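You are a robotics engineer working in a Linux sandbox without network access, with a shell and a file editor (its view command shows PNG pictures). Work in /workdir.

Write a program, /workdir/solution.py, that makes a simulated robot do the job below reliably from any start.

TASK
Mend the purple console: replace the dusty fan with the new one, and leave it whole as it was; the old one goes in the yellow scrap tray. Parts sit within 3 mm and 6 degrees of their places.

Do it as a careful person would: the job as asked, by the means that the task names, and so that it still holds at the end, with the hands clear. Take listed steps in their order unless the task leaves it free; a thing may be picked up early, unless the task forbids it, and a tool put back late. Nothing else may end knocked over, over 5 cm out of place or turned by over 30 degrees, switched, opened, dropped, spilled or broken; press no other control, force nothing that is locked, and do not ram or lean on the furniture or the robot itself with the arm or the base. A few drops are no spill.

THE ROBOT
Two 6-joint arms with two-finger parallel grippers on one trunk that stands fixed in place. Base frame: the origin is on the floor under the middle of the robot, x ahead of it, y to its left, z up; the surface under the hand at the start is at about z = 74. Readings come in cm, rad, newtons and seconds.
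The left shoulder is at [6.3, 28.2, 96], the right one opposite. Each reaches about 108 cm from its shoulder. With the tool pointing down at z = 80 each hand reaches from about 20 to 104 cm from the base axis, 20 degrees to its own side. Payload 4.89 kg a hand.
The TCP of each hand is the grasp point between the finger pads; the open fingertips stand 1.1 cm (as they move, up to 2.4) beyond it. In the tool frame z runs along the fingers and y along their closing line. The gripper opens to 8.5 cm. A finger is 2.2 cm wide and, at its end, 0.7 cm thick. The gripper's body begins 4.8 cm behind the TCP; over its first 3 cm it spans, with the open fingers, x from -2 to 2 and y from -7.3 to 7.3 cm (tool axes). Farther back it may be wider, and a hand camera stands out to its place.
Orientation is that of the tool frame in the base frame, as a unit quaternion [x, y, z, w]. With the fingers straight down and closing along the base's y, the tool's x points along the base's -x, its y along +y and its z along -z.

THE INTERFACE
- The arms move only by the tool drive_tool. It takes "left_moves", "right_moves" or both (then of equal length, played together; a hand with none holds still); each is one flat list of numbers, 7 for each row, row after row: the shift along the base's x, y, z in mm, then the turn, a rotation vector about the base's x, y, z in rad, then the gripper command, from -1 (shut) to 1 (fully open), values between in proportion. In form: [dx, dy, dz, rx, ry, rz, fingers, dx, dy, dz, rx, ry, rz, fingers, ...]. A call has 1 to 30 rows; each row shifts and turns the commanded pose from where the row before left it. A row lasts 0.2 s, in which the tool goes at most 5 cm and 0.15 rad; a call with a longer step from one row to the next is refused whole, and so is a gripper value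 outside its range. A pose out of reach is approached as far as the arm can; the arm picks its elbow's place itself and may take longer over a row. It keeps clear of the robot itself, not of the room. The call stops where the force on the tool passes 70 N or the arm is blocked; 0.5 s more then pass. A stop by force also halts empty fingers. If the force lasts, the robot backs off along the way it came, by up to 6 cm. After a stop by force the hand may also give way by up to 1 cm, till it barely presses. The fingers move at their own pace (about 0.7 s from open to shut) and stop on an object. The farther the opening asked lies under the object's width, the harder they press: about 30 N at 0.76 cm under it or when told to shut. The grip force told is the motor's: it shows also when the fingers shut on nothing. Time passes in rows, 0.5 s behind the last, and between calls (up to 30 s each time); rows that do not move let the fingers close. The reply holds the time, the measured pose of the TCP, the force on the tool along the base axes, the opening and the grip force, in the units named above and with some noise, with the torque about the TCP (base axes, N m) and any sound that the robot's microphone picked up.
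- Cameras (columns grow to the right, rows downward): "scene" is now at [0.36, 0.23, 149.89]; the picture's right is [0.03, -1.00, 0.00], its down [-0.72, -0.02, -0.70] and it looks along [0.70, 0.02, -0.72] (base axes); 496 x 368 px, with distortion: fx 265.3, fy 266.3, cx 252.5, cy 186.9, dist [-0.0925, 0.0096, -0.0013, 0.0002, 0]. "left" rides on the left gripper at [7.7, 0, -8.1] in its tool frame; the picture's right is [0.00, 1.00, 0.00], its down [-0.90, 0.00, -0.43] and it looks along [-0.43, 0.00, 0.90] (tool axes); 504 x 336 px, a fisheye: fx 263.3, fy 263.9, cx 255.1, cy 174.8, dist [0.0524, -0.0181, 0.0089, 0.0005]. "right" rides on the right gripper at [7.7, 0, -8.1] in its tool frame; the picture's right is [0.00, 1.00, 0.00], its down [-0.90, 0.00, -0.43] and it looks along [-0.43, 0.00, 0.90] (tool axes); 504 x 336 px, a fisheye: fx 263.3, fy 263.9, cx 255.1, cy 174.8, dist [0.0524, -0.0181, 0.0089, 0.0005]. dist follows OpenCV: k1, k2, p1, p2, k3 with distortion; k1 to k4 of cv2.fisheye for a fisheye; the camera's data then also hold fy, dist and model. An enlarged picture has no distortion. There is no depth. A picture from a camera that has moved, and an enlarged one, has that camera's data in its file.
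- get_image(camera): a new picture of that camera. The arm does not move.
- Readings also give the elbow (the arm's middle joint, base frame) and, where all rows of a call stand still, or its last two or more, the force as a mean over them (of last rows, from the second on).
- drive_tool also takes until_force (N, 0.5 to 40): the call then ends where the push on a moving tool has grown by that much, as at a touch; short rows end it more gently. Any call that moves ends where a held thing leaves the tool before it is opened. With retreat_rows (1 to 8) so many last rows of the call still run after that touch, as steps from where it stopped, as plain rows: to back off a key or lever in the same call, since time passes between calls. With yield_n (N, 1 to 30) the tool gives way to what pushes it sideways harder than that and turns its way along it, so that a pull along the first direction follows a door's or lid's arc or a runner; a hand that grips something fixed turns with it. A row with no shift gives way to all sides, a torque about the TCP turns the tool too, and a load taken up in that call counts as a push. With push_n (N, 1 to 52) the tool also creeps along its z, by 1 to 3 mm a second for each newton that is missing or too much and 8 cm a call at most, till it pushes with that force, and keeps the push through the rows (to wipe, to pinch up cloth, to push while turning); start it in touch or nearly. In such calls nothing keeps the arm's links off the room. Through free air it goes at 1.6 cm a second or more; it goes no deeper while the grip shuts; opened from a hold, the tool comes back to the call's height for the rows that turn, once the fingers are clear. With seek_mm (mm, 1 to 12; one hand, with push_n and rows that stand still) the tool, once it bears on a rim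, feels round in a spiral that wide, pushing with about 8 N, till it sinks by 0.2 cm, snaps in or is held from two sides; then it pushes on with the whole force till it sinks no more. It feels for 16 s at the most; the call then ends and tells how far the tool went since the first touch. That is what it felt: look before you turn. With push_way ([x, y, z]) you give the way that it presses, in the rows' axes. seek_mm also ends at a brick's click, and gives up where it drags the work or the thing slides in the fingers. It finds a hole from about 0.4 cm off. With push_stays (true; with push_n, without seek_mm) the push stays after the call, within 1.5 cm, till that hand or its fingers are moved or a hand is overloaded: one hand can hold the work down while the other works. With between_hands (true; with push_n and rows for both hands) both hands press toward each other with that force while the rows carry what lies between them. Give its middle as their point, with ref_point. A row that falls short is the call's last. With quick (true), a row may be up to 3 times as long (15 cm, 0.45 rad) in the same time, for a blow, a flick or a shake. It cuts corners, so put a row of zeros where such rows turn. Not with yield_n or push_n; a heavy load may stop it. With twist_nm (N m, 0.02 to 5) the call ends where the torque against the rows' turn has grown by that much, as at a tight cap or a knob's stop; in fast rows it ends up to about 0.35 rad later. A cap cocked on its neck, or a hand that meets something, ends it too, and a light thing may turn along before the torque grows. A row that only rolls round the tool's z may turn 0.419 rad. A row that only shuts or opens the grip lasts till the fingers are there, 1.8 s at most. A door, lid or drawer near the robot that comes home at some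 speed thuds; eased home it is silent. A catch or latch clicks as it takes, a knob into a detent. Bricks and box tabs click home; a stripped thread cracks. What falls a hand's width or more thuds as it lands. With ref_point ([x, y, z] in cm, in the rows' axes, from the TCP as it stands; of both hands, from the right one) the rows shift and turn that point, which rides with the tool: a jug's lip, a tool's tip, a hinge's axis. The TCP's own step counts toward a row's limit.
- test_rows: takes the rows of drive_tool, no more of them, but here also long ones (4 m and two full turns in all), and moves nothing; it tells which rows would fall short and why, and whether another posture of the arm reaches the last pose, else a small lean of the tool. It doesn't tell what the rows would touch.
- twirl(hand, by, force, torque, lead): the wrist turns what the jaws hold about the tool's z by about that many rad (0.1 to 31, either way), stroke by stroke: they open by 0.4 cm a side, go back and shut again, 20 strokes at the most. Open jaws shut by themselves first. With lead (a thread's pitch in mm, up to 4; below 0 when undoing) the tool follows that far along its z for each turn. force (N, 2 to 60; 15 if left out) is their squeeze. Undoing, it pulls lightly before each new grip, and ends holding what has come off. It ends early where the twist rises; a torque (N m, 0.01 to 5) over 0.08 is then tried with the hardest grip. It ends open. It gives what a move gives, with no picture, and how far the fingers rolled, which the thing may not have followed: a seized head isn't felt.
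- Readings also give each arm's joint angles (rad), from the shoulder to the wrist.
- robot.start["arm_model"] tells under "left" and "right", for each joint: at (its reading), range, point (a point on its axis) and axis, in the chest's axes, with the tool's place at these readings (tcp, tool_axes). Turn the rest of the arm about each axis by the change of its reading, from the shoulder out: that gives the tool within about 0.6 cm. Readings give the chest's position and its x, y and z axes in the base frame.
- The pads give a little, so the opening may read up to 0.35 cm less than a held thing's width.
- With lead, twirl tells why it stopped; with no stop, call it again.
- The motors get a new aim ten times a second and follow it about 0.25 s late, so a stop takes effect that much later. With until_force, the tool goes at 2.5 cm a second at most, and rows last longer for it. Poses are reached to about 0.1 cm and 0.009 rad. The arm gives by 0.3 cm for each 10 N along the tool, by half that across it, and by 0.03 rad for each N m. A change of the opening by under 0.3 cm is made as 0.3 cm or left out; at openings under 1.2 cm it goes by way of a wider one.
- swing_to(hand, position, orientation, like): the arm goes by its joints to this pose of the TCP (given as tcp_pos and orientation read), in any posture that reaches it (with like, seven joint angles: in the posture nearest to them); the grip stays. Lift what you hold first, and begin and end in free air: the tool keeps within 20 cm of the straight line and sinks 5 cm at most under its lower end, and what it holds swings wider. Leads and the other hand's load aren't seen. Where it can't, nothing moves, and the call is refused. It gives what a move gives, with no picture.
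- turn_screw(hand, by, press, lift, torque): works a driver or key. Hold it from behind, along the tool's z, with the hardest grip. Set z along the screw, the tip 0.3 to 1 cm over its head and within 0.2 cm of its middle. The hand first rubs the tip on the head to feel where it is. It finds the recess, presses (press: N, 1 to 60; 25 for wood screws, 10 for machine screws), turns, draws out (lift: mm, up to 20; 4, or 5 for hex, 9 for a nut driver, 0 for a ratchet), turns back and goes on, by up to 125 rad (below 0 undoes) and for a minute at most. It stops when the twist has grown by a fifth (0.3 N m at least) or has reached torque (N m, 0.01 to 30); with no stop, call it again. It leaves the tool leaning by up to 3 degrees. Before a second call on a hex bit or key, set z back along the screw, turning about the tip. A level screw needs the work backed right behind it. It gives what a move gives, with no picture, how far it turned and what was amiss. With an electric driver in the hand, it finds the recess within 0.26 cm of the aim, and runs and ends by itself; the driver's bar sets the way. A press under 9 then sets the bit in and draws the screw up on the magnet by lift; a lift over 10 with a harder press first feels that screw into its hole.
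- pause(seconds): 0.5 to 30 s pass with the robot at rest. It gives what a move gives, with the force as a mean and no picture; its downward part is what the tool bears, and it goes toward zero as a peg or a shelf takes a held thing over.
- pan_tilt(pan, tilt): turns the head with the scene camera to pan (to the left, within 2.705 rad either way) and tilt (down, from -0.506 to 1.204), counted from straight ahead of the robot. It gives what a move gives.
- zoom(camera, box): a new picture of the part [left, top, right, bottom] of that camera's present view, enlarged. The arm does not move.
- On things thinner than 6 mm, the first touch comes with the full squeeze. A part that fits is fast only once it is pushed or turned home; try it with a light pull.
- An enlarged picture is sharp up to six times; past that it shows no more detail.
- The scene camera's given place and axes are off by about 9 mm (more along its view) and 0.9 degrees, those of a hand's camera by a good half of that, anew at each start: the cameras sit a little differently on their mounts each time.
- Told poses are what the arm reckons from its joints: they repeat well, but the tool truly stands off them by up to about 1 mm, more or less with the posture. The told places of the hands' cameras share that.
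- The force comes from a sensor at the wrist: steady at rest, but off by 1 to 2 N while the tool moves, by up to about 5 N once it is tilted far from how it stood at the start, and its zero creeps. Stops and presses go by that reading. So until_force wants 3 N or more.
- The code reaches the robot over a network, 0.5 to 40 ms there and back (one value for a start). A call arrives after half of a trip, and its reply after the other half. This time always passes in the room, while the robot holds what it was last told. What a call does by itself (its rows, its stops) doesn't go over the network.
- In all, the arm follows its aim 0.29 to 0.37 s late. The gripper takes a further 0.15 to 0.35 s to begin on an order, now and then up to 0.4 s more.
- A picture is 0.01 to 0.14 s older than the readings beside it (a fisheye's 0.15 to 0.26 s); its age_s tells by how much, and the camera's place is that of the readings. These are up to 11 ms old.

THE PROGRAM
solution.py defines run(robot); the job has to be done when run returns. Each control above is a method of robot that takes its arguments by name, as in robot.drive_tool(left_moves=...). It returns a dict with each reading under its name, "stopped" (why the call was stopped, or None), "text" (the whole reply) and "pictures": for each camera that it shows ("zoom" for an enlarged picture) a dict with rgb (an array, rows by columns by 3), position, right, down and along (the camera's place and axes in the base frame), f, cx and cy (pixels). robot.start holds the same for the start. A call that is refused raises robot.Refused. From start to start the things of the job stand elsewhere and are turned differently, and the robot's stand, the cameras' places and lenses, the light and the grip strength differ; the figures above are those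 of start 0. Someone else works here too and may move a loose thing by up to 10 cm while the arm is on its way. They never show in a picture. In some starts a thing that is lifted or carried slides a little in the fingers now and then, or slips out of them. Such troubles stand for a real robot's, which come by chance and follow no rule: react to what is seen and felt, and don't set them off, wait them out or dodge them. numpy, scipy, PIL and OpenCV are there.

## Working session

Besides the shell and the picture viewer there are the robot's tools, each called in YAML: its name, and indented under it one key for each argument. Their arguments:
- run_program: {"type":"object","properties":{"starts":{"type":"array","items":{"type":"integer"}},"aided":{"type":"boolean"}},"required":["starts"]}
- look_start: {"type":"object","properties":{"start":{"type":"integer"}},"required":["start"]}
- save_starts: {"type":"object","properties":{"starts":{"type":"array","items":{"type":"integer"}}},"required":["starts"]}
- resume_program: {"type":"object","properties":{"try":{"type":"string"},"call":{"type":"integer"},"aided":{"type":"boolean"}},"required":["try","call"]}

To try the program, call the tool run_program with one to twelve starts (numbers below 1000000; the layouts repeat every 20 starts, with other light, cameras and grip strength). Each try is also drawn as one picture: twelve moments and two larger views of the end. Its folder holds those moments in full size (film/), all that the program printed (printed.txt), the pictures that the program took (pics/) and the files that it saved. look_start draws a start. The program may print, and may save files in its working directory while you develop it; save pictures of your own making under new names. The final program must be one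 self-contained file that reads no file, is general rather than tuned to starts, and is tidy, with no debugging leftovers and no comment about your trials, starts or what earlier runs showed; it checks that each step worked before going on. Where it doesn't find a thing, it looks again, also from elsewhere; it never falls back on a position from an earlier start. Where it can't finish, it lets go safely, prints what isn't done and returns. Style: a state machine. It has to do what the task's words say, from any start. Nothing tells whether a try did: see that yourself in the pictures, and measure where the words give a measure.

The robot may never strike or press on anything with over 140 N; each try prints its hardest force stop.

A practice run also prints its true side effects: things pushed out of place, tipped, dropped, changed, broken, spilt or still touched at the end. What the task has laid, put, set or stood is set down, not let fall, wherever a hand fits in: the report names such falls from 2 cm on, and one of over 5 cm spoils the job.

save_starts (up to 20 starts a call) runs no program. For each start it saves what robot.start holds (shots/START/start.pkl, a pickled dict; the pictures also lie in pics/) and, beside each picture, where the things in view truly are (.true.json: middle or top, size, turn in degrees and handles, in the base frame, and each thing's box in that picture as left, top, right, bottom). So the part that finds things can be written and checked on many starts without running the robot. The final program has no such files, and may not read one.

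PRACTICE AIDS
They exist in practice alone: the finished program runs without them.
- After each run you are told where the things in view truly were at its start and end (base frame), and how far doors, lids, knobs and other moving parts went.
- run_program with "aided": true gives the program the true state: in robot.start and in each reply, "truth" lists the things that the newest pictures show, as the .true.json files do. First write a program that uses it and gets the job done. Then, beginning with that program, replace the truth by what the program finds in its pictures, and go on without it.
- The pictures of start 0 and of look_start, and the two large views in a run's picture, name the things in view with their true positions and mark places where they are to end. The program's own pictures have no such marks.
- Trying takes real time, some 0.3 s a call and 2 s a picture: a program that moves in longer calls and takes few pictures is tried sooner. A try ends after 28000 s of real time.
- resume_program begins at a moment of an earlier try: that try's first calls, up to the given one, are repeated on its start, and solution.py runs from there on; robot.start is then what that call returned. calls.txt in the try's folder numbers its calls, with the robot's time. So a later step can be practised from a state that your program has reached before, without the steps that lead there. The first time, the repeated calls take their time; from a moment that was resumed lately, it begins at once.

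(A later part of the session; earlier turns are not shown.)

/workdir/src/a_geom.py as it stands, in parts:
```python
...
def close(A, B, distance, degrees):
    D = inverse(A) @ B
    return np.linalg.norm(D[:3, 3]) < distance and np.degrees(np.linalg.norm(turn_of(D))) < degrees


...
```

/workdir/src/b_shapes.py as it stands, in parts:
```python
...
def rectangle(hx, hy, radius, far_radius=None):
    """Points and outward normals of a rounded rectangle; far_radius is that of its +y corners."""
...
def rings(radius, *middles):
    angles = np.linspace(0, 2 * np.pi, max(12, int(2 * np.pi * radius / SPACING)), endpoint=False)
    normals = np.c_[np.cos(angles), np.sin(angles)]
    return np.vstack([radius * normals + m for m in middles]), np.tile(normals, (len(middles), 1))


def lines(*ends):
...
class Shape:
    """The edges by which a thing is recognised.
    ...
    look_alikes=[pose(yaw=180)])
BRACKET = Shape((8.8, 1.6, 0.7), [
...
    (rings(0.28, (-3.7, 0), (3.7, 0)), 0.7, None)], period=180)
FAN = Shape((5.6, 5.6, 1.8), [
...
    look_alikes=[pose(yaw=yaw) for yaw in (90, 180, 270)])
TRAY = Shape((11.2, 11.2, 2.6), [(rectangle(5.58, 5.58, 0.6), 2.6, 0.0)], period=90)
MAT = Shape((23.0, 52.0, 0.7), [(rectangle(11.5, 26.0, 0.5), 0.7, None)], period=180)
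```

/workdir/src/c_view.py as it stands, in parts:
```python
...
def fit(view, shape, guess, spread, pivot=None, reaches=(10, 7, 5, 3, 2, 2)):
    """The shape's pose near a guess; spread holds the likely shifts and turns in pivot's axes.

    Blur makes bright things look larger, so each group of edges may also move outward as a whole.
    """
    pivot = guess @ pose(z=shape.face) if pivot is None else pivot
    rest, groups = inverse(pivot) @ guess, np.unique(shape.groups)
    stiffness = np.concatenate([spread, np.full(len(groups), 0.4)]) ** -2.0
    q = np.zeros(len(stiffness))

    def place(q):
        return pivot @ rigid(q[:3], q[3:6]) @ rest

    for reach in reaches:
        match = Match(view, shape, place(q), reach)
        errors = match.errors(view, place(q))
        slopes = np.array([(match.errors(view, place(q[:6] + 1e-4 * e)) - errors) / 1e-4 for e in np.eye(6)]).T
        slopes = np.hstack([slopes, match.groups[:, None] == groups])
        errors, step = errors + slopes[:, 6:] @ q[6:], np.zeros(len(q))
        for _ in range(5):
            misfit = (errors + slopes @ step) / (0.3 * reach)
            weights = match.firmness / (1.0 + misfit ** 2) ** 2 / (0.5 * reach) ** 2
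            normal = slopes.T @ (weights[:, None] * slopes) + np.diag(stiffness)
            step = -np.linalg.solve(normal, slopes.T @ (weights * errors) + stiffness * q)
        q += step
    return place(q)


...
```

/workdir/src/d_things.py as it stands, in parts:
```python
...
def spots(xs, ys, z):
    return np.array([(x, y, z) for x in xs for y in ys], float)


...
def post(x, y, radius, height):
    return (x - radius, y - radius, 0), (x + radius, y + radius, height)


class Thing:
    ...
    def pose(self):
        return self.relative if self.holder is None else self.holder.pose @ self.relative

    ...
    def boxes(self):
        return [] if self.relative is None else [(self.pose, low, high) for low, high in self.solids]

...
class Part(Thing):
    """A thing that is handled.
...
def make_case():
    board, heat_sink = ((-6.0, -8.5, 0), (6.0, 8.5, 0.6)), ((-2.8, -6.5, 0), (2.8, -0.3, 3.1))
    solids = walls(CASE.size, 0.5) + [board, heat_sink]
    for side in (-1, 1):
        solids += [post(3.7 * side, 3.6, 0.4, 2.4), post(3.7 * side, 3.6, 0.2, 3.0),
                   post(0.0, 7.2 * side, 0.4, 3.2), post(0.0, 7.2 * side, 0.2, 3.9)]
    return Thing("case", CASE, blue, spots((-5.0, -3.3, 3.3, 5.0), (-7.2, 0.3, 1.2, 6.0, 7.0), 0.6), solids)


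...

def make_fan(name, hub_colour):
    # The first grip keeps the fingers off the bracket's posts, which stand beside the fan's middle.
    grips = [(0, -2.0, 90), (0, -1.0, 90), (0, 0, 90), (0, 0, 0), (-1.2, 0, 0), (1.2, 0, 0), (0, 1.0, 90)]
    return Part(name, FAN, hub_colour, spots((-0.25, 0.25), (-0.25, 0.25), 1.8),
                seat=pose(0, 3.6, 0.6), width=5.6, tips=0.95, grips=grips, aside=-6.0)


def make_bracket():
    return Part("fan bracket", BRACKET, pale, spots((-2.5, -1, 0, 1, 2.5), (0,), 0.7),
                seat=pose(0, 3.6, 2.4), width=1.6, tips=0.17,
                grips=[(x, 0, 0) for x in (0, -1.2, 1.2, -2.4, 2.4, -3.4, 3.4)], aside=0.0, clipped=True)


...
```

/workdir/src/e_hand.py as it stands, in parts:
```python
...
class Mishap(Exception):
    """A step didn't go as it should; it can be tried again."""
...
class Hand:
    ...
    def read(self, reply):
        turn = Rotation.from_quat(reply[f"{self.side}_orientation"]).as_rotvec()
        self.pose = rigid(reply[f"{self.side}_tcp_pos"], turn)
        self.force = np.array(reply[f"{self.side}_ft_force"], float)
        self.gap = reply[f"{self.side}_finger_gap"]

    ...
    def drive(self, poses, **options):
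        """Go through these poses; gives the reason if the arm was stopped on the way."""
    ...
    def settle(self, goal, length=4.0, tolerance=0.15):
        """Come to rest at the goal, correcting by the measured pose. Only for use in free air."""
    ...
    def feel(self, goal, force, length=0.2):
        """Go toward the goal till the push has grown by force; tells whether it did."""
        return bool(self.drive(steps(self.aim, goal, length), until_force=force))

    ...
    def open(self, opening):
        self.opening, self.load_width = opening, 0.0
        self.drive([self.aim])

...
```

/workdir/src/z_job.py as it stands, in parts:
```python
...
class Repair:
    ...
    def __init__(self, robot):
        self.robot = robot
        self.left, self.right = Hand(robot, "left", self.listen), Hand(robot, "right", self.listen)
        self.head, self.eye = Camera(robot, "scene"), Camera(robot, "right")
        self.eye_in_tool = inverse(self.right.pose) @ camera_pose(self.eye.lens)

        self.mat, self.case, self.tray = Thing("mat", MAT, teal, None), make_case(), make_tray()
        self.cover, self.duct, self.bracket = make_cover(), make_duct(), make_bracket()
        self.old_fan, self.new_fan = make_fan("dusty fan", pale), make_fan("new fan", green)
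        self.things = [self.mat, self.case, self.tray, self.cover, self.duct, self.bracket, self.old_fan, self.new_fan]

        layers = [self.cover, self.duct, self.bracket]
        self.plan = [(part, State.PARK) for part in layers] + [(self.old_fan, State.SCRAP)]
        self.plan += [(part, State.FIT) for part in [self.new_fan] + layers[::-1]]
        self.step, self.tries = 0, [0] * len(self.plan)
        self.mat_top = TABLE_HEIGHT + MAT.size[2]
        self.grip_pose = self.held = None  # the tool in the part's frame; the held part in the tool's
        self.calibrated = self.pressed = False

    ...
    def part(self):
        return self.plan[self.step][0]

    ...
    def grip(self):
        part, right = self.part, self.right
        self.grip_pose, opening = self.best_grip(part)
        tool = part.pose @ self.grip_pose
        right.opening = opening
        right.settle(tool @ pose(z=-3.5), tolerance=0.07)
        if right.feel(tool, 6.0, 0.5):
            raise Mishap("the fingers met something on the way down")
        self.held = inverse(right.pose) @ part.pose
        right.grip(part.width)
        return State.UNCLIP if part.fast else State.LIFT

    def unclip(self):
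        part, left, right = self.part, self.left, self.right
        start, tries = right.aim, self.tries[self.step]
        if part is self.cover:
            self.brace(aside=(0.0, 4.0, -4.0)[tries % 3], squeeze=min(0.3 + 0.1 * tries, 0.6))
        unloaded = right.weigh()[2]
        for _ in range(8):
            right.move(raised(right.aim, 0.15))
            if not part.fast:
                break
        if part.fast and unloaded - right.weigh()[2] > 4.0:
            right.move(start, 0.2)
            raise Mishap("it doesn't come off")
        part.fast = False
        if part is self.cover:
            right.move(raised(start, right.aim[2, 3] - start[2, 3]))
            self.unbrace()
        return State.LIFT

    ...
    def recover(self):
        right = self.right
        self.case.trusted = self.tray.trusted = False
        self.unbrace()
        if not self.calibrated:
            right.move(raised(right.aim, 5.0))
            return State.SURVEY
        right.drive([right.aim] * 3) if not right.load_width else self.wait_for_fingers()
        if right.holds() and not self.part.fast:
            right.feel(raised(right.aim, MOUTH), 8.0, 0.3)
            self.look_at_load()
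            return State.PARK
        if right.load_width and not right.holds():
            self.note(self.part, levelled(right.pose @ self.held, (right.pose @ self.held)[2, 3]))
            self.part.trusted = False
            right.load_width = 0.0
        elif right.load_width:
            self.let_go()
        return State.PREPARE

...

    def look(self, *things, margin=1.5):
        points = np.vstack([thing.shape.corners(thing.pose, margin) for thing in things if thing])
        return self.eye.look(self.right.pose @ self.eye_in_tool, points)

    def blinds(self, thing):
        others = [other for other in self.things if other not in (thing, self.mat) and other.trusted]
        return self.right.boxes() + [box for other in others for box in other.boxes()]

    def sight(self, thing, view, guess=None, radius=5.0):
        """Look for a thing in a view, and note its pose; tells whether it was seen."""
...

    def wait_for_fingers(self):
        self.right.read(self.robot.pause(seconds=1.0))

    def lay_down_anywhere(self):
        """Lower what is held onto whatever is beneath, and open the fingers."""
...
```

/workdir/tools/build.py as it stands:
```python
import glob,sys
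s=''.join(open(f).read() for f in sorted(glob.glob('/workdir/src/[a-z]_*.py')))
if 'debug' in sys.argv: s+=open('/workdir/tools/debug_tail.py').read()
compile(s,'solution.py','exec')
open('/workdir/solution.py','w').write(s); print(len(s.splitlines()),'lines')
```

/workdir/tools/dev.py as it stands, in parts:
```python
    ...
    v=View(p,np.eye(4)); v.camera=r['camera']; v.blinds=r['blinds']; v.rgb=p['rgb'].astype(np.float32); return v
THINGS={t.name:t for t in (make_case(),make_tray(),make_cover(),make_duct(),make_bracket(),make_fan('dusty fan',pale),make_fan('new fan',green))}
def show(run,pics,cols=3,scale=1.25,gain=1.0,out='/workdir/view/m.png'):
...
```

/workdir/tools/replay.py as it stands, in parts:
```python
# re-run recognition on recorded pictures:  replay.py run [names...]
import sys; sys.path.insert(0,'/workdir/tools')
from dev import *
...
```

View /workdir/view/m.png

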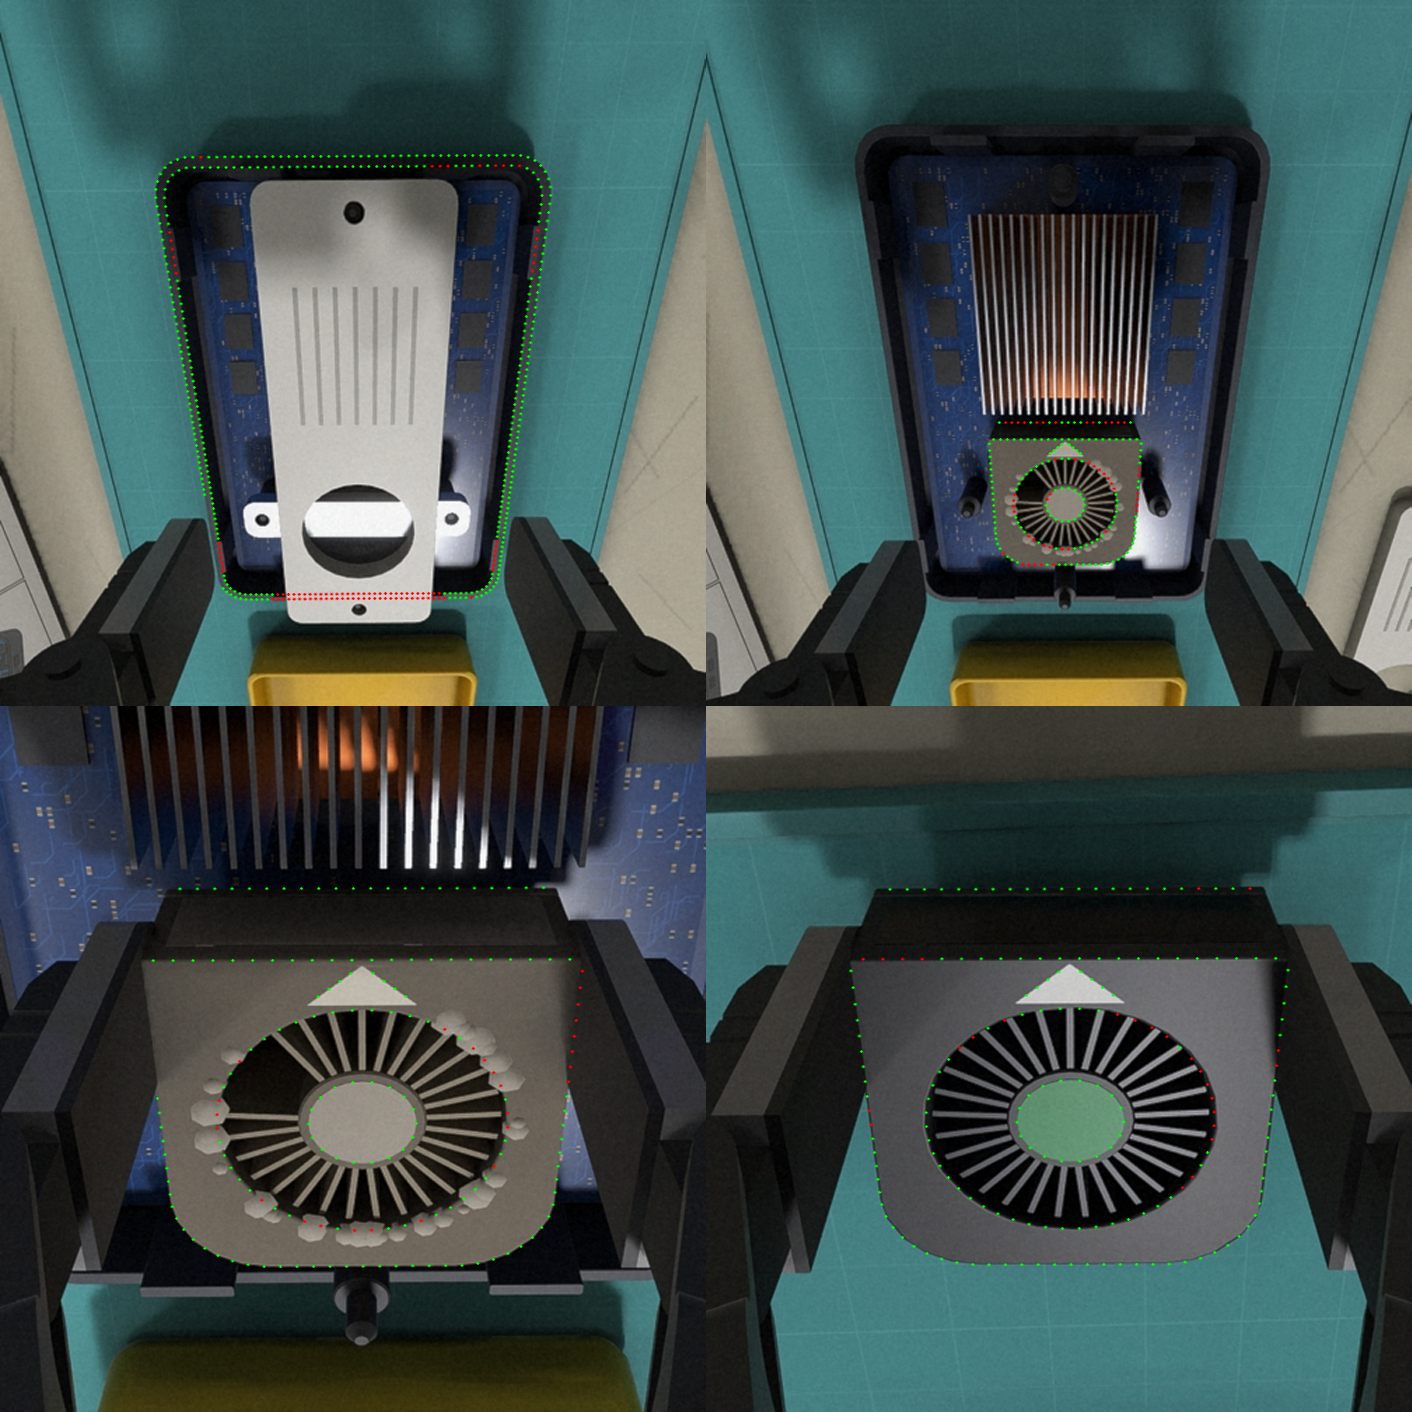

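```bash
cd /workdir && cat > tools/sub.py <<'E'
def sub(f,a,b):
    f='/workdir/src/'+f if '/' not in f else f
    s=open(f).read(); assert s.count(a)==1,(f,a,s.count(a)); open(f,'w').write(s.replace(a,b))
E
python3 - <<'E'
import sys; sys.path.insert(0,'/workdir/tools')
from sub import sub
f='b_shapes.py'
sub(f,"""BRACKET = Shape((8.8, 1.6, 0.7), [
    (rectangle(4.4, 0.8, 0.53), 0.7, 0.0),
    (rings(0.28, (-3.7, 0), (3.7, 0)), 0.7, None)], period=180)
FAN = Shape((5.6, 5.6, 1.8), [
    (rectangle(2.78, 2.78, 0.05, 1.4), 1.8, 0.0),
    (rings(2.01, (0, 0)), 1.8, None),
    (rings(0.75, (0, 0)), 1.72, None),
    (lines(((0, -2.7), (0.7, -2.1)), ((-0.7, -2.1), (0, -2.7))), 1.8, None)],
    look_alikes=[pose(yaw=yaw) for yaw in (90, 180, 270)])
""","""BRACKET = Shape((8.8, 1.6, 0.75), [
    (rectangle(4.4, 0.8, 0.53), 0.75, 0.0),
    (rings(0.28, (-3.7, 0), (3.7, 0)), 0.75, None)], period=180)
FAN_EDGES = [
    (rectangle(2.78, 2.78, 0.05, 1.4), 1.8, 0.0),
    (rings(0.75, (0, 0)), 1.72, None),
    (lines(((0, -2.7), (0.7, -2.1)), ((-0.7, -2.1), (0, -2.7))), 1.8, None)]
INTAKE = (rings(2.01, (0, 0)), 1.8, None)  # on the old fan it is hidden under dust
QUARTER_TURNS = [pose(yaw=yaw) for yaw in (90, 180, 270)]
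OLD_FAN = Shape((5.6, 5.6, 1.8), FAN_EDGES, look_alikes=QUARTER_TURNS)
NEW_FAN = Shape((5.6, 5.6, 1.8), FAN_EDGES + [INTAKE], look_alikes=QUARTER_TURNS)
""")
f='d_things.py'
sub(f,"def make_fan(name, hub_colour):","def make_fan(name, shape, hub_colour):")
sub(f,"return Part(name, FAN, hub_colour,","return Part(name, shape, hub_colour,")
sub(f,"spots((-2.5, -1, 0, 1, 2.5), (0,), 0.7),\n                seat=pose(0, 3.6, 2.4)","spots((-2.5, -1, 0, 1, 2.5), (0,), 0.75),\n                seat=pose(0, 3.6, 2.44)")
sub(f,"post(3.7 * side, 3.6, 0.4, 2.4)","post(3.7 * side, 3.6, 0.4, 2.44)")
f='c_view.py'
sub(f,"""    stiffness = np.concatenate([spread, np.full(len(groups), 0.4)]) ** -2.0
""","""    swelling = 0.25 + 0.01 * view.f / np.linalg.norm(guess[:3, 3] - view.camera[:3, 3])
    stiffness = np.concatenate([spread, np.full(len(groups), swelling)]) ** -2.0
""")
f='z_job.py'
sub(f,"""        self.old_fan, self.new_fan = make_fan("dusty fan", pale), make_fan("new fan", green)
""","""        self.old_fan, self.new_fan = make_fan("dusty fan", OLD_FAN, pale), make_fan("new fan", NEW_FAN, green)
""")
sub(f,"""        right.settle(tool @ pose(z=-3.5), tolerance=0.07)
        if right.feel(tool, 6.0, 0.5):""","""        right.settle(tool @ pose(z=-3.0), tolerance=0.07)
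        if not self.sight(part, self.look(part)) or not close(part.pose @ self.grip_pose, tool, 0.3, 4.0):
            part.trusted = False
            raise Mishap("it is no longer under the fingers")
        if right.feel(tool, 6.0, 0.5):""")
sub(f,"""    def look(self, *things, margin=1.5):
        points = np.vstack([thing.shape.corners(thing.pose, margin) for thing in things if thing])
        return self.eye.look(self.right.pose @ self.eye_in_tool, points)

    def blinds(self, thing):
        others = [other for other in self.things if other not in (thing, self.mat) and other.trusted]
        return self.right.boxes() + [box for other in others for box in other.boxes()]
""","""    def look(self, *things, margin=1.5):
        """A view of these things by the right hand's camera; small ones get a wider margin."""
        corners = [thing.shape.corners(thing.pose, max(margin, 7.0 - thing.shape.radius)) for thing in things if thing]
        return self.eye.look(self.right.pose @ self.eye_in_tool, np.vstack(corners))

    def blinds(self, thing):
        others = [other for other in self.things[1:] if other is not thing and (other.trusted or other.holder is thing)]
        return self.right.boxes() + [box for other in others for box in other.boxes()]
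""")
sub(f,"        part, left, right = self.part, self.left, self.right\n        start, tries","        part, right = self.part, self.right\n        start, tries")
sub(f,"""        right.drive([right.aim] * 3) if not right.load_width else self.wait_for_fingers()
""","""        right.read(self.robot.pause(seconds=0.5))
""")
sub(f,"""    def wait_for_fingers(self):
        self.right.read(self.robot.pause(seconds=1.0))

""","")
sub('/workdir/tools/dev.py',"make_fan('dusty fan',pale),make_fan('new fan',green)","make_fan('dusty fan',OLD_FAN,pale),make_fan('new fan',NEW_FAN,green)")
E
grep -n "FAN\b" src/*.py | head; python3 tools/replay.py 018_start0 dusty bracket| cut -c1-170; python3 tools/build.py debug
```

```text
src/b_shapes.py:106:FAN = Shape((5.6, 5.6, 1.8), [
src/d_things.py:104:    return Part(name, FAN, hub_colour, spots((-0.25, 0.25), (-0.25, 0.25), 1.8),
p15 free fan bracket (69.60 6.61 77.30 y-0.0 t0.1,0.4) a=0.94 0:0.97 1:0.98 4:0.93 17px/cm 0.1s TRUE 69.6 6.5 77.1 y0 t0
p16 held fan bracket (69.66 6.75 78.47 y-0.1 t0.0,0.5) a=0.90 0:0.87 1:0.95 4:0.98 47px/cm 0.1s TRUE 69.7 6.6 78.3 y0 t0
p17 held fan bracket (50.36 3.00 75.29 y-0.0 t0.0,-0.3) a=0.78 0:0.85 1:0.76 4:0.78 47px/cm 0.1s TRUE 50.4 2.9 75.1 y0 t1
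p18 free fan bracket (50.40 3.01 74.15 y-0.1 t0.1,0.6) a=0.89 0:0.87 1:0.88 4:0.97 40px/cm 0.1s TRUE 50.4 2.9 74.0 y0 t0
p20 free dusty fan (69.65 6.66 75.42 y-0.3 t-0.5,-0.3) a=0.76 0:0.86 1:0.81 4:0.67 8:0.97 12:0.96 17px/cm 0.2s TRUE 69.6 6.6 75.3 y0 t0
p21 held dusty fan (69.66 6.73 76.37 y-0.1 t-0.1,0.1) a=0.64 0:0.99 1:0.83 4:0.43 8:0.97 12:0.99 44px/cm 0.1s TRUE 69.6 6.6 76.3 y0 t0
p22 held dusty fan (69.48 21.17 78.76 y0.3 t0.4,-0.1) a=0.67 0:0.96 1:0.90 4:0.48 8:0.97 12:0.99 31px/cm 0.1s TRUE 69.4 21.0 78.7 y0 t1
p23 held dusty fan (69.47 21.15 78.77 y0.2 t0.3,-0.2) a=0.63 0:0.96 1:0.81 4:0.43 8:0.97 12:0.99 45px/cm 0.1s TRUE 69.4 21.0 78.6 y0 t1
p24 free dusty fan (69.46 21.36 75.00 y0.9 t1.2,-0.1) a=0.76 0:0.95 1:0.91 4:0.63 8:0.97 12:0.99 25px/cm 0.2s TRUE 69.4 21.1 75.1 y1 t0
p34 free fan bracket (50.37 2.99 74.12 y-0.1 t-0.0,0.4) a=0.89 0:0.87 1:0.89 4:0.97 40px/cm 0.1s TRUE 50.4 2.9 74.0 y0 t0
p35 held fan bracket (50.37 3.07 75.13 y-0.1 t0.0,0.3) a=0.78 0:0.83 1:0.77 4:0.80 47px/cm 0.1s TRUE 50.4 3.0 75.0 y0 t0
p36 held fan bracket (69.65 6.71 78.98 y-0.2 t0.4,0.3) a=0.94 0:0.94 1:0.94 4:0.95 24px/cm 0.1s TRUE 69.7 6.6 78.8 y0 t0
p37 held fan bracket (69.62 6.75 78.16 y-0.2 t0.5,0.3) a=0.94 0:0.95 1:0.94 4:0.95 23px/cm 0.1s TRUE 69.7 6.6 78.0 y0 t0
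p38 held fan bracket (69.61 6.68 77.41 y-0.2 t0.1,-0.0) a=0.96 0:0.98 1:0.96 4:0.95 22px/cm 0.1s TRUE 69.6 6.6 77.2 y0 t1
p39 free fan bracket (69.64 6.67 77.29 y-0.1 t0.0,0.4) a=0.96 0:0.99 1:0.99 4:0.95 20px/cm 0.1s TRUE 69.7 6.6 77.1 y0 t0
1373 lines  File "<stdin>", line 53
    """A view of these things by the right hand's camera; small ones get a wider margin."""
                                               ^
SyntaxError: unterminated string literal (detected at line 53)
```

```bash
cd /workdir && cat > /tmp/e1.py <<'E'
import sys; sys.path.insert(0,'/workdir/tools')
from sub import sub
f='b_shapes.py'
sub(f,'''BRACKET = Shape((8.8, 1.6, 0.7), [
    (rectangle(4.4, 0.8, 0.53), 0.7, 0.0),
    (rings(0.28, (-3.7, 0), (3.7, 0)), 0.7, None)], period=180)
FAN = Shape((5.6, 5.6, 1.8), [
    (rectangle(2.78, 2.78, 0.05, 1.4), 1.8, 0.0),
    (rings(2.01, (0, 0)), 1.8, None),
    (rings(0.75, (0, 0)), 1.72, None),
    (lines(((0, -2.7), (0.7, -2.1)), ((-0.7, -2.1), (0, -2.7))), 1.8, None)],
    look_alikes=[pose(yaw=yaw) for yaw in (90, 180, 270)])
''','''BRACKET = Shape((8.8, 1.6, 0.75), [
    (rectangle(4.4, 0.8, 0.53), 0.75, 0.0),
    (rings(0.28, (-3.7, 0), (3.7, 0)), 0.75, None)], period=180)
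FAN_EDGES = [
    (rectangle(2.78, 2.78, 0.05, 1.4), 1.8, 0.0),
    (rings(0.75, (0, 0)), 1.72, None),
    (lines(((0, -2.7), (0.7, -2.1)), ((-0.7, -2.1), (0, -2.7))), 1.8, None)]
INTAKE = (rings(2.01, (0, 0)), 1.8, None)  # on the old fan it is hidden under dust
QUARTER_TURNS = [pose(yaw=yaw) for yaw in (90, 180, 270)]
OLD_FAN = Shape((5.6, 5.6, 1.8), FAN_EDGES, look_alikes=QUARTER_TURNS)
NEW_FAN = Shape((5.6, 5.6, 1.8), FAN_EDGES + [INTAKE], look_alikes=QUARTER_TURNS)
''')
f='d_things.py'
sub(f,"def make_fan(name, hub_colour):","def make_fan(name, shape, hub_colour):")
sub(f,"return Part(name, FAN, hub_colour,","return Part(name, shape, hub_colour,")
sub(f,"spots((-2.5, -1, 0, 1, 2.5), (0,), 0.7),\n                seat=pose(0, 3.6, 2.4)","spots((-2.5, -1, 0, 1, 2.5), (0,), 0.75),\n                seat=pose(0, 3.6, 2.44)")
sub(f,"post(3.7 * side, 3.6, 0.4, 2.4)","post(3.7 * side, 3.6, 0.4, 2.44)")
f='c_view.py'
sub(f,'''    stiffness = np.concatenate([spread, np.full(len(groups), 0.4)]) ** -2.0
''','''    swelling = 0.25 + 0.01 * view.f / np.linalg.norm(guess[:3, 3] - view.camera[:3, 3])
    stiffness = np.concatenate([spread, np.full(len(groups), swelling)]) ** -2.0
''')
f='z_job.py'
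sub(f,'''        self.old_fan, self.new_fan = make_fan("dusty fan", pale), make_fan("new fan", green)
''','''        self.old_fan, self.new_fan = make_fan("dusty fan", OLD_FAN, pale), make_fan("new fan", NEW_FAN, green)
''')
sub(f,'''        right.settle(tool @ pose(z=-3.5), tolerance=0.07)
        if right.feel(tool, 6.0, 0.5):''','''        right.settle(tool @ pose(z=-3.0), tolerance=0.07)
        if not self.sight(part, self.look(part)) or not close(part.pose @ self.grip_pose, tool, 0.3, 4.0):
            part.trusted = False
            raise Mishap("it is no longer under the fingers")
        if right.feel(tool, 6.0, 0.5):''')
sub(f,'''    def look(self, *things, margin=1.5):
        points = np.vstack([thing.shape.corners(thing.pose, margin) for thing in things if thing])
        return self.eye.look(self.right.pose @ self.eye_in_tool, points)

    def blinds(self, thing):
        others = [other for other in self.things if other not in (thing, self.mat) and other.trusted]
        return self.right.boxes() + [box for other in others for box in other.boxes()]
''','''    def look(self, *things, margin=1.5):
        """A view of these things by the right hand's camera; small ones get a wider margin."""
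        corners = [thing.shape.corners(thing.pose, max(margin, 7.0 - thing.shape.radius)) for thing in things if thing]
        return self.eye.look(self.right.pose @ self.eye_in_tool, np.vstack(corners))

    def blinds(self, thing):
        others = [other for other in self.things[1:] if other is not thing and (other.trusted or other.holder is thing)]
        return self.right.boxes() + [box for other in others for box in other.boxes()]
''')
sub(f,"        part, left, right = self.part, self.left, self.right\n        start, tries","        part, right = self.part, self.right\n        start, tries")
sub(f,'''        right.drive([right.aim] * 3) if not right.load_width else self.wait_for_fingers()
''','''        right.read(self.robot.pause(seconds=0.5))
''')
sub(f,'''    def wait_for_fingers(self):
        self.right.read(self.robot.pause(seconds=1.0))

''',"")
sub('/workdir/tools/dev.py',"make_fan('dusty fan',pale),make_fan('new fan',green)","make_fan('dusty fan',OLD_FAN,pale),make_fan('new fan',NEW_FAN,green)")
E
python3 /tmp/e1.py; python3 tools/replay.py 018_start0 dusty | cut -c1-170; python3 tools/build.py debug
cat > tools/rep.sh <<'E'
#!/bin/bash
# short report for each run dir matching the prefix
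for d in /workdir/runs/$1*; do echo "== $(basename $d) $(tail -2 $d/printed.txt | tr '\n' ' ' | cut -c1-150)"; grep -B1 -E "MISHAP|Traceback|REFUSED" $d/log.txt | grep -v '^--' | cut -c1-190 | head -${2:-14}; done
E
chmod +x tools/rep.sh
```

```text
p20 free dusty fan (69.65 6.64 75.45 y-0.3 t-0.7,-0.2) a=0.85 0:0.86 1:0.81 4:0.97 8:0.96 17px/cm 0.2s TRUE 69.6 6.6 75.3 y0 t0
p21 held dusty fan (69.66 6.72 76.37 y-0.1 t-0.1,0.1) a=0.88 0:0.99 1:0.82 4:0.97 8:0.99 44px/cm 0.1s TRUE 69.6 6.6 76.3 y0 t0
p22 held dusty fan (69.48 21.15 78.78 y0.2 t0.2,-0.1) a=0.92 0:0.96 1:0.88 4:0.97 8:0.99 31px/cm 0.1s TRUE 69.4 21.0 78.7 y0 t1
p23 held dusty fan (69.47 21.13 78.78 y0.2 t0.2,-0.2) a=0.86 0:0.96 1:0.79 4:0.97 8:0.99 45px/cm 0.1s TRUE 69.4 21.0 78.6 y0 t1
p24 free dusty fan (69.44 21.26 75.36 y1.0 t2.0,0.4) a=0.88 0:0.94 1:0.88 4:0.84 8:0.99 26px/cm 0.2s TRUE 69.4 21.1 75.1 y1 t0
1377 lines
```

run_program:
  starts: [1,2,3,4,5,6,7,8,9,10,11,12]
  aided: true

```text
start 1: the program ran to its end; ended at 291 s after 203 calls; force stops 0; side effects: none; picture: runs/019_start1/film.png
truly, at the start (base frame, cm): new fan middle [61.7, -25.7, 75.6], turned 87.0 degrees; console cover middle [69.5, -7.0, 78.5], turned -90.0 degrees; scrap top [69.5, 11.2, 75.1], turned -90.0 degrees; yellow scrap tray middle [69.5, 11.2, 76.0], turned -90.0 degrees; console case middle [69.5, -7.0, 76.6], turned -90.0 degrees; work tray middle [69.5, -7.0, 74.3], turned -90.0 degrees
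truly, at the end (base frame, cm): new fan middle [69.7, -3.5, 76.2], turned -90.0 degrees; air duct middle [52.0, 6.1, 74.4], turned -90.0 degrees; fan bracket middle [50.4, -6.9, 74.3], turned -90.0 degrees; console cover middle [48.5, -26.0, 75.9], turned -90.0 degrees; dusty fan middle [69.5, 11.4, 76.0], turned -90.0 degrees; scrap top [69.5, 11.2, 75.1], turned -90.0 degrees; console case middle [69.7, -7.0, 76.6], turned -90.0 degrees; work tray middle [69.5, -7.0, 74.3], turned -90.0 degrees; yellow scrap tray middle [69.5, 11.2, 76.0], turned -90.0 degrees; console leaflet middle [96.4, -1.8, 87.3], turned -91.0 degrees
grip, new fan: it is no longer under the fingers
grip, new fan: it is no longer under the fingers
grip, new fan: it is no longer under the fingers
grip, new fan: it is no longer under the fingers
grip, new fan: it is no longer under the fingers
grip, new fan: it is no longer under the fingers
grip, new fan: it is no longer under the fingers
Not done: fit the new fan, fit the fan bracket, fit the air duct, fit the cover
t 291.3 calls 203 pics 56

start 2: the program ran to its end; ended at 151 s after 121 calls; force stops 0; side effects: none; picture: runs/019_start2/film.png
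truly, at the start (base frame, cm): new fan middle [72.0, -16.0, 75.6], turned 93.0 degrees; console cover middle [74.5, 3.0, 78.5], turned -90.0 degrees; scrap top [74.5, 21.2, 75.1], turned -90.0 degrees; yellow scrap tray middle [74.5, 21.2, 76.0], turned -90.0 degrees; console case middle [74.5, 3.0, 76.6], turned -90.0 degrees; work tray middle [74.5, 3.0, 74.3], turned -90.0 degrees
truly, at the end (base frame, cm): new fan middle [72.0, -16.0, 75.6], turned 93.0 degrees; air duct middle [56.9, 16.2, 74.4], turned -90.0 degrees; fan bracket middle [55.3, 3.0, 74.3], turned -90.0 degrees; console cover middle [53.5, -16.0, 75.9], turned -90.0 degrees; dusty fan middle [74.7, 6.6, 76.2], turned -90.0 degrees; scrap top [74.5, 21.2, 75.1], turned -90.0 degrees; yellow scrap tray middle [74.5, 21.2, 76.0], turned -90.0 degrees; console case middle [74.7, 3.0, 76.6], turned -90.0 degrees; work tray middle [74.5, 3.0, 74.3], turned -90.0 degrees; console leaflet middle [100.6, 1.5, 87.3], turned -92.0 degrees
prepare, dusty fan: the hand doesn't get there
prepare, dusty fan: the hand doesn't get there
prepare, dusty fan: the hand doesn't get there
prepare, dusty fan: the hand doesn't get there
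prepare, dusty fan: the hand doesn't get there
prepare, dusty fan: the hand doesn't get there
prepare, dusty fan: the hand doesn't get there
Not done: scrap the dusty fan, fit the new fan, fit the fan bracket, fit the air duct, fit the cover
t 151.2 calls 121 pics 22

start 3: the program ran to its end; ended at 990 s after 649 calls; force stops 0; side effects: none; picture: runs/019_start3/film.png
truly, at the start (base frame, cm): new fan middle [67.5, -19.5, 75.6], turned -90.0 degrees; console cover middle [69.5, -2.0, 78.5], turned -90.0 degrees; scrap top [69.5, 16.2, 75.1], turned -90.0 degrees; yellow scrap tray middle [69.5, 16.2, 76.0], turned -90.0 degrees; work tray middle [69.5, -2.0, 74.3], turned -90.0 degrees; console case middle [69.5, -2.0, 76.6], turned -90.0 degrees; console leaflet middle [94.8, -1.7, 87.3], turned -93.0 degrees
truly, at the end (base frame, cm): new fan middle [70.5, 0.0, 76.2], turned -84.0 degrees; console cover middle [70.9, -3.5, 78.6], turned -84.0 degrees; dusty fan middle [69.7, 16.2, 76.0], turned -90.0 degrees; scrap top [69.5, 16.2, 75.1], turned -90.0 degrees; console case middle [70.9, -3.6, 76.6], turned -84.0 degrees; work tray middle [69.5, -2.0, 74.3], turned -90.0 degrees; console leaflet middle [94.8, -1.7, 87.3], turned -93.0 degrees; yellow scrap tray middle [69.5, 16.2, 76.0], turned -90.0 degrees
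grip, air duct: it is no longer under the fingers
fit, cover: it doesn't go in
fit, cover: it doesn't go in
fit, cover: something is in its way
fit, cover: it doesn't go in
Not done: fit the cover
t 989.5 calls 649 pics 168

start 4: the program ran to its end; ended at 509 s after 381 calls; force stops 0; side effects: none; picture: runs/019_start4/film.png
truly, at the start (base frame, cm): new fan middle [68.6, -21.7, 75.6], turned -136.0 degrees; console cover middle [74.5, -2.0, 78.5], turned -90.0 degrees; scrap top [74.5, 16.2, 75.1], turned -90.0 degrees; yellow scrap tray middle [74.5, 16.2, 76.0], turned -90.0 degrees; console case middle [74.5, -2.0, 76.6], turned -90.0 degrees; work tray middle [74.5, -2.0, 74.3], turned -90.0 degrees
truly, at the end (base frame, cm): new fan middle [75.4, 0.9, 76.2], turned -93.0 degrees; console cover middle [75.1, -2.7, 78.5], turned -93.0 degrees; dusty fan middle [74.6, 16.3, 76.0], turned -90.0 degrees; scrap top [74.5, 16.2, 75.1], turned -90.0 degrees; console case middle [75.1, -2.7, 76.6], turned -93.0 degrees; work tray middle [74.5, -2.0, 74.3], turned -90.0 degrees; yellow scrap tray middle [74.5, 16.2, 76.0], turned -90.0 degrees; console leaflet middle [101.4, -2.2, 87.3], turned -88.0 degrees
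prepare, dusty fan: the hand doesn't get there
prepare, dusty fan: the hand doesn't get there
prepare, dusty fan: the hand doesn't get there
prepare, dusty fan: the hand doesn't get there
fit, cover: it doesn't go in
The new fan is in, the console is closed, and the dusty fan lies in the scrap tray.
t 509.0 calls 381 pics 91

start 5: the program ran to its end; ended at 559 s after 379 calls; force stops 0; side effects: none; picture: runs/019_start5/film.png
truly, at the start (base frame, cm): new fan middle [59.0, -11.3, 75.6], turned 121.0 degrees; console cover middle [64.5, 3.0, 78.5], turned -90.0 degrees; scrap top [64.5, 21.2, 75.1], turned -90.0 degrees; yellow scrap tray middle [64.5, 21.2, 76.0], turned -90.0 degrees; console case middle [64.5, 3.0, 76.6], turned -90.0 degrees; work tray middle [64.5, 3.0, 74.3], turned -90.0 degrees; console leaflet middle [89.0, 8.3, 87.3], turned -93.0 degrees
truly, at the end (base frame, cm): new fan middle [64.6, 6.5, 76.2], turned -90.0 degrees; air duct middle [64.5, 2.9, 78.4], turned -90.0 degrees; fan bracket middle [64.5, 6.5, 77.5], turned -90.0 degrees; console cover middle [44.1, -15.9, 75.9], turned -90.0 degrees; dusty fan middle [64.5, 21.2, 76.0], turned -90.0 degrees; scrap top [64.5, 21.2, 75.1], turned -90.0 degrees; console case middle [64.5, 2.9, 76.6], turned -90.0 degrees; work tray middle [64.5, 3.0, 74.3], turned -90.0 degrees; yellow scrap tray middle [64.5, 21.2, 76.0], turned -90.0 degrees; console leaflet middle [89.0, 8.3, 87.3], turned -93.0 degrees
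grip, air duct: it is no longer under the fingers
park, air duct: it is not between the fingers
lift, air duct: it is not between the fingers
prepare, air duct: stopped in row 2 (right hand): the held thing left the tool; the commanded pose is now the measured one
fit, air duct: the case isn't where it was
Not done: fit the air duct, fit the cover
t 558.8 calls 379 pics 95

start 6: the program ran to its end; ended at 404 s after 293 calls; force stops 0; side effects: none; picture: runs/019_start6/film.png
truly, at the start (base frame, cm): new fan middle [62.8, -16.0, 75.6], turned 91.0 degrees; console cover middle [69.5, 3.0, 78.5], turned -90.0 degrees; scrap top [69.5, 21.2, 75.1], turned -90.0 degrees; console case middle [69.5, 3.0, 76.6], turned -90.0 degrees; yellow scrap tray middle [69.5, 21.2, 76.0], turned -90.0 degrees; work tray middle [69.5, 3.0, 74.3], turned -90.0 degrees; console leaflet middle [93.8, 0.1, 87.3], turned -89.0 degrees
truly, at the end (base frame, cm): new fan middle [69.7, 6.3, 76.2], turned -90.0 degrees; console cover middle [69.6, 2.7, 78.5], turned -90.0 degrees; dusty fan middle [69.6, 21.3, 76.0], turned -90.0 degrees; scrap top [69.5, 21.2, 75.1], turned -90.0 degrees; console case middle [69.6, 2.7, 76.6], turned -90.0 degrees; work tray middle [69.5, 3.0, 74.3], turned -90.0 degrees; console leaflet middle [93.8, 0.1, 87.3], turned -89.0 degrees; yellow scrap tray middle [69.5, 21.2, 76.0], turned -90.0 degrees
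fit, new fan: it is not between the fingers
fit, cover: it is not between the fingers
The new fan is in, the console is closed, and the dusty fan lies in the scrap tray.
t 404.1 calls 293 pics 74

start 7: the program ran to its end; ended at 180 s after 154 calls; force stops 0; side effects: none; picture: runs/019_start7/film.png
truly, at the start (base frame, cm): new fan middle [73.5, -19.0, 75.6], turned 160.0 degrees; console cover middle [79.5, -2.0, 78.5], turned -90.0 degrees; scrap top [79.5, 16.2, 75.1], turned -90.0 degrees; console case middle [79.5, -2.0, 76.6], turned -90.0 degrees; work tray middle [79.5, -2.0, 74.3], turned -90.0 degrees; yellow scrap tray middle [79.5, 16.2, 76.0], turned -90.0 degrees
truly, at the end (base frame, cm): new fan middle [73.5, -19.0, 75.6], turned 160.0 degrees; air duct middle [61.3, 10.9, 74.4], turned -90.0 degrees; fan bracket middle [59.9, -2.2, 74.3], turned -90.0 degrees; console cover middle [58.0, -20.9, 75.9], turned -90.0 degrees; dusty fan middle [79.5, 1.5, 76.2], turned -90.0 degrees; scrap top [79.5, 16.2, 75.1], turned -90.0 degrees; yellow scrap tray middle [79.5, 16.2, 76.0], turned -90.0 degrees; console case middle [79.5, -2.1, 76.6], turned -90.0 degrees; work tray middle [79.5, -2.0, 74.3], turned -90.0 degrees; console leaflet middle [103.7, 0.2, 87.3], turned -92.0 degrees
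unclip, fan bracket: it doesn't come off
prepare, dusty fan: the hand doesn't get there
prepare, dusty fan: the hand doesn't get there
prepare, dusty fan: the hand doesn't get there
prepare, dusty fan: the hand doesn't get there
prepare, dusty fan: the hand doesn't get there
prepare, dusty fan: the hand doesn't get there
prepare, dusty fan: the hand doesn't get there
Not done: scrap the dusty fan, fit the new fan, fit the fan bracket, fit the air duct, fit the cover
t 179.8 calls 154 pics 24

start 8: the program ran to its end; ended at 214 s after 157 calls; force stops 0; side effects: none; picture: runs/019_start8/film.png
truly, at the start (base frame, cm): new fan middle [60.2, -31.8, 75.6], turned -11.0 degrees; console cover middle [64.5, -12.0, 78.5], turned -90.0 degrees; scrap top [64.5, 6.2, 75.1], turned -90.0 degrees; yellow scrap tray middle [64.5, 6.2, 76.0], turned -90.0 degrees; work tray middle [64.5, -12.0, 74.3], turned -90.0 degrees; console case middle [64.5, -12.0, 76.6], turned -90.0 degrees
truly, at the end (base frame, cm): new fan middle [60.2, -31.8, 75.6], turned -11.0 degrees; air duct middle [46.1, 1.4, 74.4], turned -90.0 degrees; fan bracket middle [44.6, -12.0, 74.3], turned -90.0 degrees; console cover middle [42.5, -30.9, 75.9], turned -90.0 degrees; dusty fan middle [64.8, -8.4, 76.2], turned -90.0 degrees; scrap top [64.5, 6.2, 75.1], turned -90.0 degrees; console case middle [64.8, -12.0, 76.6], turned -90.0 degrees; work tray middle [64.5, -12.0, 74.3], turned -90.0 degrees; yellow scrap tray middle [64.5, 6.2, 76.0], turned -90.0 degrees; console leaflet middle [90.9, -16.6, 87.3], turned -89.0 degrees
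grip, dusty fan: it is no longer under the fingers
grip, dusty fan: it is no longer under the fingers
grip, dusty fan: it is no longer under the fingers
grip, dusty fan: it is no longer under the fingers
grip, dusty fan: it is no longer under the fingers
grip, dusty fan: it is no longer under the fingers
grip, dusty fan: it is no longer under the fingers
Not done: scrap the dusty fan, fit the new fan, fit the fan bracket, fit the air duct, fit the cover
t 213.6 calls 157 pics 43

start 9: the program ran to its end; ended at 567 s after 402 calls; force stops 0; side effects: none; picture: runs/019_start9/film.png
truly, at the start (base frame, cm): new fan middle [65.3, -20.6, 75.6], turned -99.0 degrees; console cover middle [69.5, -2.0, 78.5], turned -90.0 degrees; scrap top [69.5, 16.2, 75.1], turned -90.0 degrees; yellow scrap tray middle [69.5, 16.2, 76.0], turned -90.0 degrees; console case middle [69.5, -2.0, 76.6], turned -90.0 degrees; work tray middle [69.5, -2.0, 74.3], turned -90.0 degrees
truly, at the end (base frame, cm): new fan middle [69.6, 1.6, 76.2], turned -90.0 degrees; air duct middle [69.6, -4.1, 78.7], turned -90.0 degrees; fan bracket middle [69.6, 1.6, 77.5], turned -90.0 degrees; console cover middle [49.8, -21.0, 75.9], turned -90.0 degrees; dusty fan middle [69.6, 16.3, 76.0], turned -90.0 degrees; scrap top [69.5, 16.2, 75.1], turned -90.0 degrees; console case middle [69.6, -2.0, 76.6], turned -90.0 degrees; work tray middle [69.5, -2.0, 74.3], turned -90.0 degrees; yellow scrap tray middle [69.5, 16.2, 76.0], turned -90.0 degrees; console leaflet middle [96.1, -1.1, 87.3], turned -89.0 degrees
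fit, air duct: the case isn't where it was
park, air duct: it is not between the fingers
fit, air duct: the case isn't where it was
Not done: fit the air duct, fit the cover
t 567.3 calls 402 pics 101

start 10: the program ran to its end; ended at 164 s after 132 calls; force stops 0; side effects: none; picture: runs/019_start10/film.png
truly, at the start (base frame, cm): new fan middle [72.7, -25.6, 75.6], turned -17.0 degrees; console cover middle [79.5, -7.0, 78.5], turned -90.0 degrees; scrap top [79.5, 11.2, 75.1], turned -90.0 degrees; yellow scrap tray middle [79.5, 11.2, 76.0], turned -90.0 degrees; console case middle [79.5, -7.0, 76.6], turned -90.0 degrees; work tray middle [79.5, -7.0, 74.3], turned -90.0 degrees
truly, at the end (base frame, cm): new fan middle [72.7, -25.6, 75.6], turned -17.0 degrees; air duct middle [61.9, 5.9, 74.4], turned -90.0 degrees; fan bracket middle [60.6, -7.0, 74.3], turned -91.0 degrees; console cover middle [58.8, -26.0, 75.9], turned -90.0 degrees; dusty fan middle [79.8, -3.5, 76.2], turned -90.0 degrees; scrap top [79.5, 11.2, 75.1], turned -90.0 degrees; yellow scrap tray middle [79.5, 11.2, 76.0], turned -90.0 degrees; console case middle [79.8, -7.1, 76.6], turned -91.0 degrees; work tray middle [79.5, -7.0, 74.3], turned -90.0 degrees; console leaflet middle [104.4, -11.6, 87.3], turned -88.0 degrees
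prepare, dusty fan: the hand doesn't get there
prepare, dusty fan: the hand doesn't get there
prepare, dusty fan: the hand doesn't get there
prepare, dusty fan: the hand doesn't get there
prepare, dusty fan: the hand doesn't get there
prepare, dusty fan: the hand doesn't get there
prepare, dusty fan: the hand doesn't get there
Not done: scrap the dusty fan, fit the new fan, fit the fan bracket, fit the air duct, fit the cover
t 164.0 calls 132 pics 22

start 11: the program ran to its end; ended at 459 s after 336 calls; force stops 0; side effects: none; picture: runs/019_start11/film.png
truly, at the start (base frame, cm): new fan middle [60.6, -31.4, 75.6], turned 72.0 degrees; console cover middle [69.5, -12.0, 78.5], turned -90.0 degrees; scrap top [69.5, 6.2, 75.1], turned -90.0 degrees; yellow scrap tray middle [69.5, 6.2, 76.0], turned -90.0 degrees; console case middle [69.5, -12.0, 76.6], turned -90.0 degrees; work tray middle [69.5, -12.0, 74.3], turned -90.0 degrees; console leaflet middle [96.1, -6.6, 87.3], turned -88.0 degrees
truly, at the end (base frame, cm): new fan middle [69.7, -8.6, 76.2], turned -90.0 degrees; air duct middle [69.7, -14.9, 78.8], turned -90.0 degrees; fan bracket middle [69.7, -8.5, 77.5], turned -90.0 degrees; console cover middle [47.4, -30.9, 75.9], turned -90.0 degrees; dusty fan middle [69.5, 6.3, 76.0], turned -90.0 degrees; scrap top [69.5, 6.2, 75.1], turned -90.0 degrees; console case middle [69.7, -12.1, 76.6], turned -90.0 degrees; work tray middle [69.5, -12.0, 74.3], turned -90.0 degrees; yellow scrap tray middle [69.5, 6.2, 76.0], turned -90.0 degrees; console leaflet middle [96.1, -6.6, 87.3], turned -88.0 degrees
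grip, fan bracket: it is no longer under the fingers
fit, air duct: the case isn't where it was
fit, air duct: the case isn't where it was
fit, air duct: the case isn't where it was
fit, air duct: the case isn't where it was
Not done: fit the air duct, fit the cover
t 458.9 calls 336 pics 84

start 12: the program ran to its end; ended at 149 s after 121 calls; force stops 0; side effects: none; picture: runs/019_start12/film.png
truly, at the start (base frame, cm): new fan middle [65.0, -13.8, 75.6], turned -109.0 degrees; console cover middle [69.5, 3.0, 78.5], turned -90.0 degrees; scrap top [69.5, 21.2, 75.1], turned -90.0 degrees; console case middle [69.5, 3.0, 76.6], turned -90.0 degrees; yellow scrap tray middle [69.5, 21.2, 76.0], turned -90.0 degrees; work tray middle [69.5, 3.0, 74.3], turned -90.0 degrees; console leaflet middle [95.7, 2.9, 87.3], turned -87.0 degrees
truly, at the end (base frame, cm): new fan middle [65.0, -13.8, 75.6], turned -109.0 degrees; air duct middle [54.4, 15.9, 74.4], turned -90.0 degrees; fan bracket middle [52.9, 3.0, 74.3], turned -90.0 degrees; console cover middle [51.1, -15.9, 75.9], turned -90.0 degrees; dusty fan middle [69.6, 6.6, 76.2], turned -90.0 degrees; scrap top [69.5, 21.2, 75.1], turned -90.0 degrees; yellow scrap tray middle [69.5, 21.2, 76.0], turned -90.0 degrees; console case middle [69.6, 3.0, 76.6], turned -90.0 degrees; work tray middle [69.5, 3.0, 74.3], turned -90.0 degrees; console leaflet middle [95.7, 2.9, 87.3], turned -87.0 degrees
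prepare, dusty fan: the hand doesn't get there
prepare, dusty fan: the hand doesn't get there
prepare, dusty fan: the hand doesn't get there
prepare, dusty fan: the hand doesn't get there
prepare, dusty fan: the hand doesn't get there
prepare, dusty fan: the hand doesn't get there
prepare, dusty fan: the hand doesn't get there
Not done: scrap the dusty fan, fit the new fan, fit the fan bracket, fit the air duct, fit the cover
t 148.7 calls 121 pics 22
```

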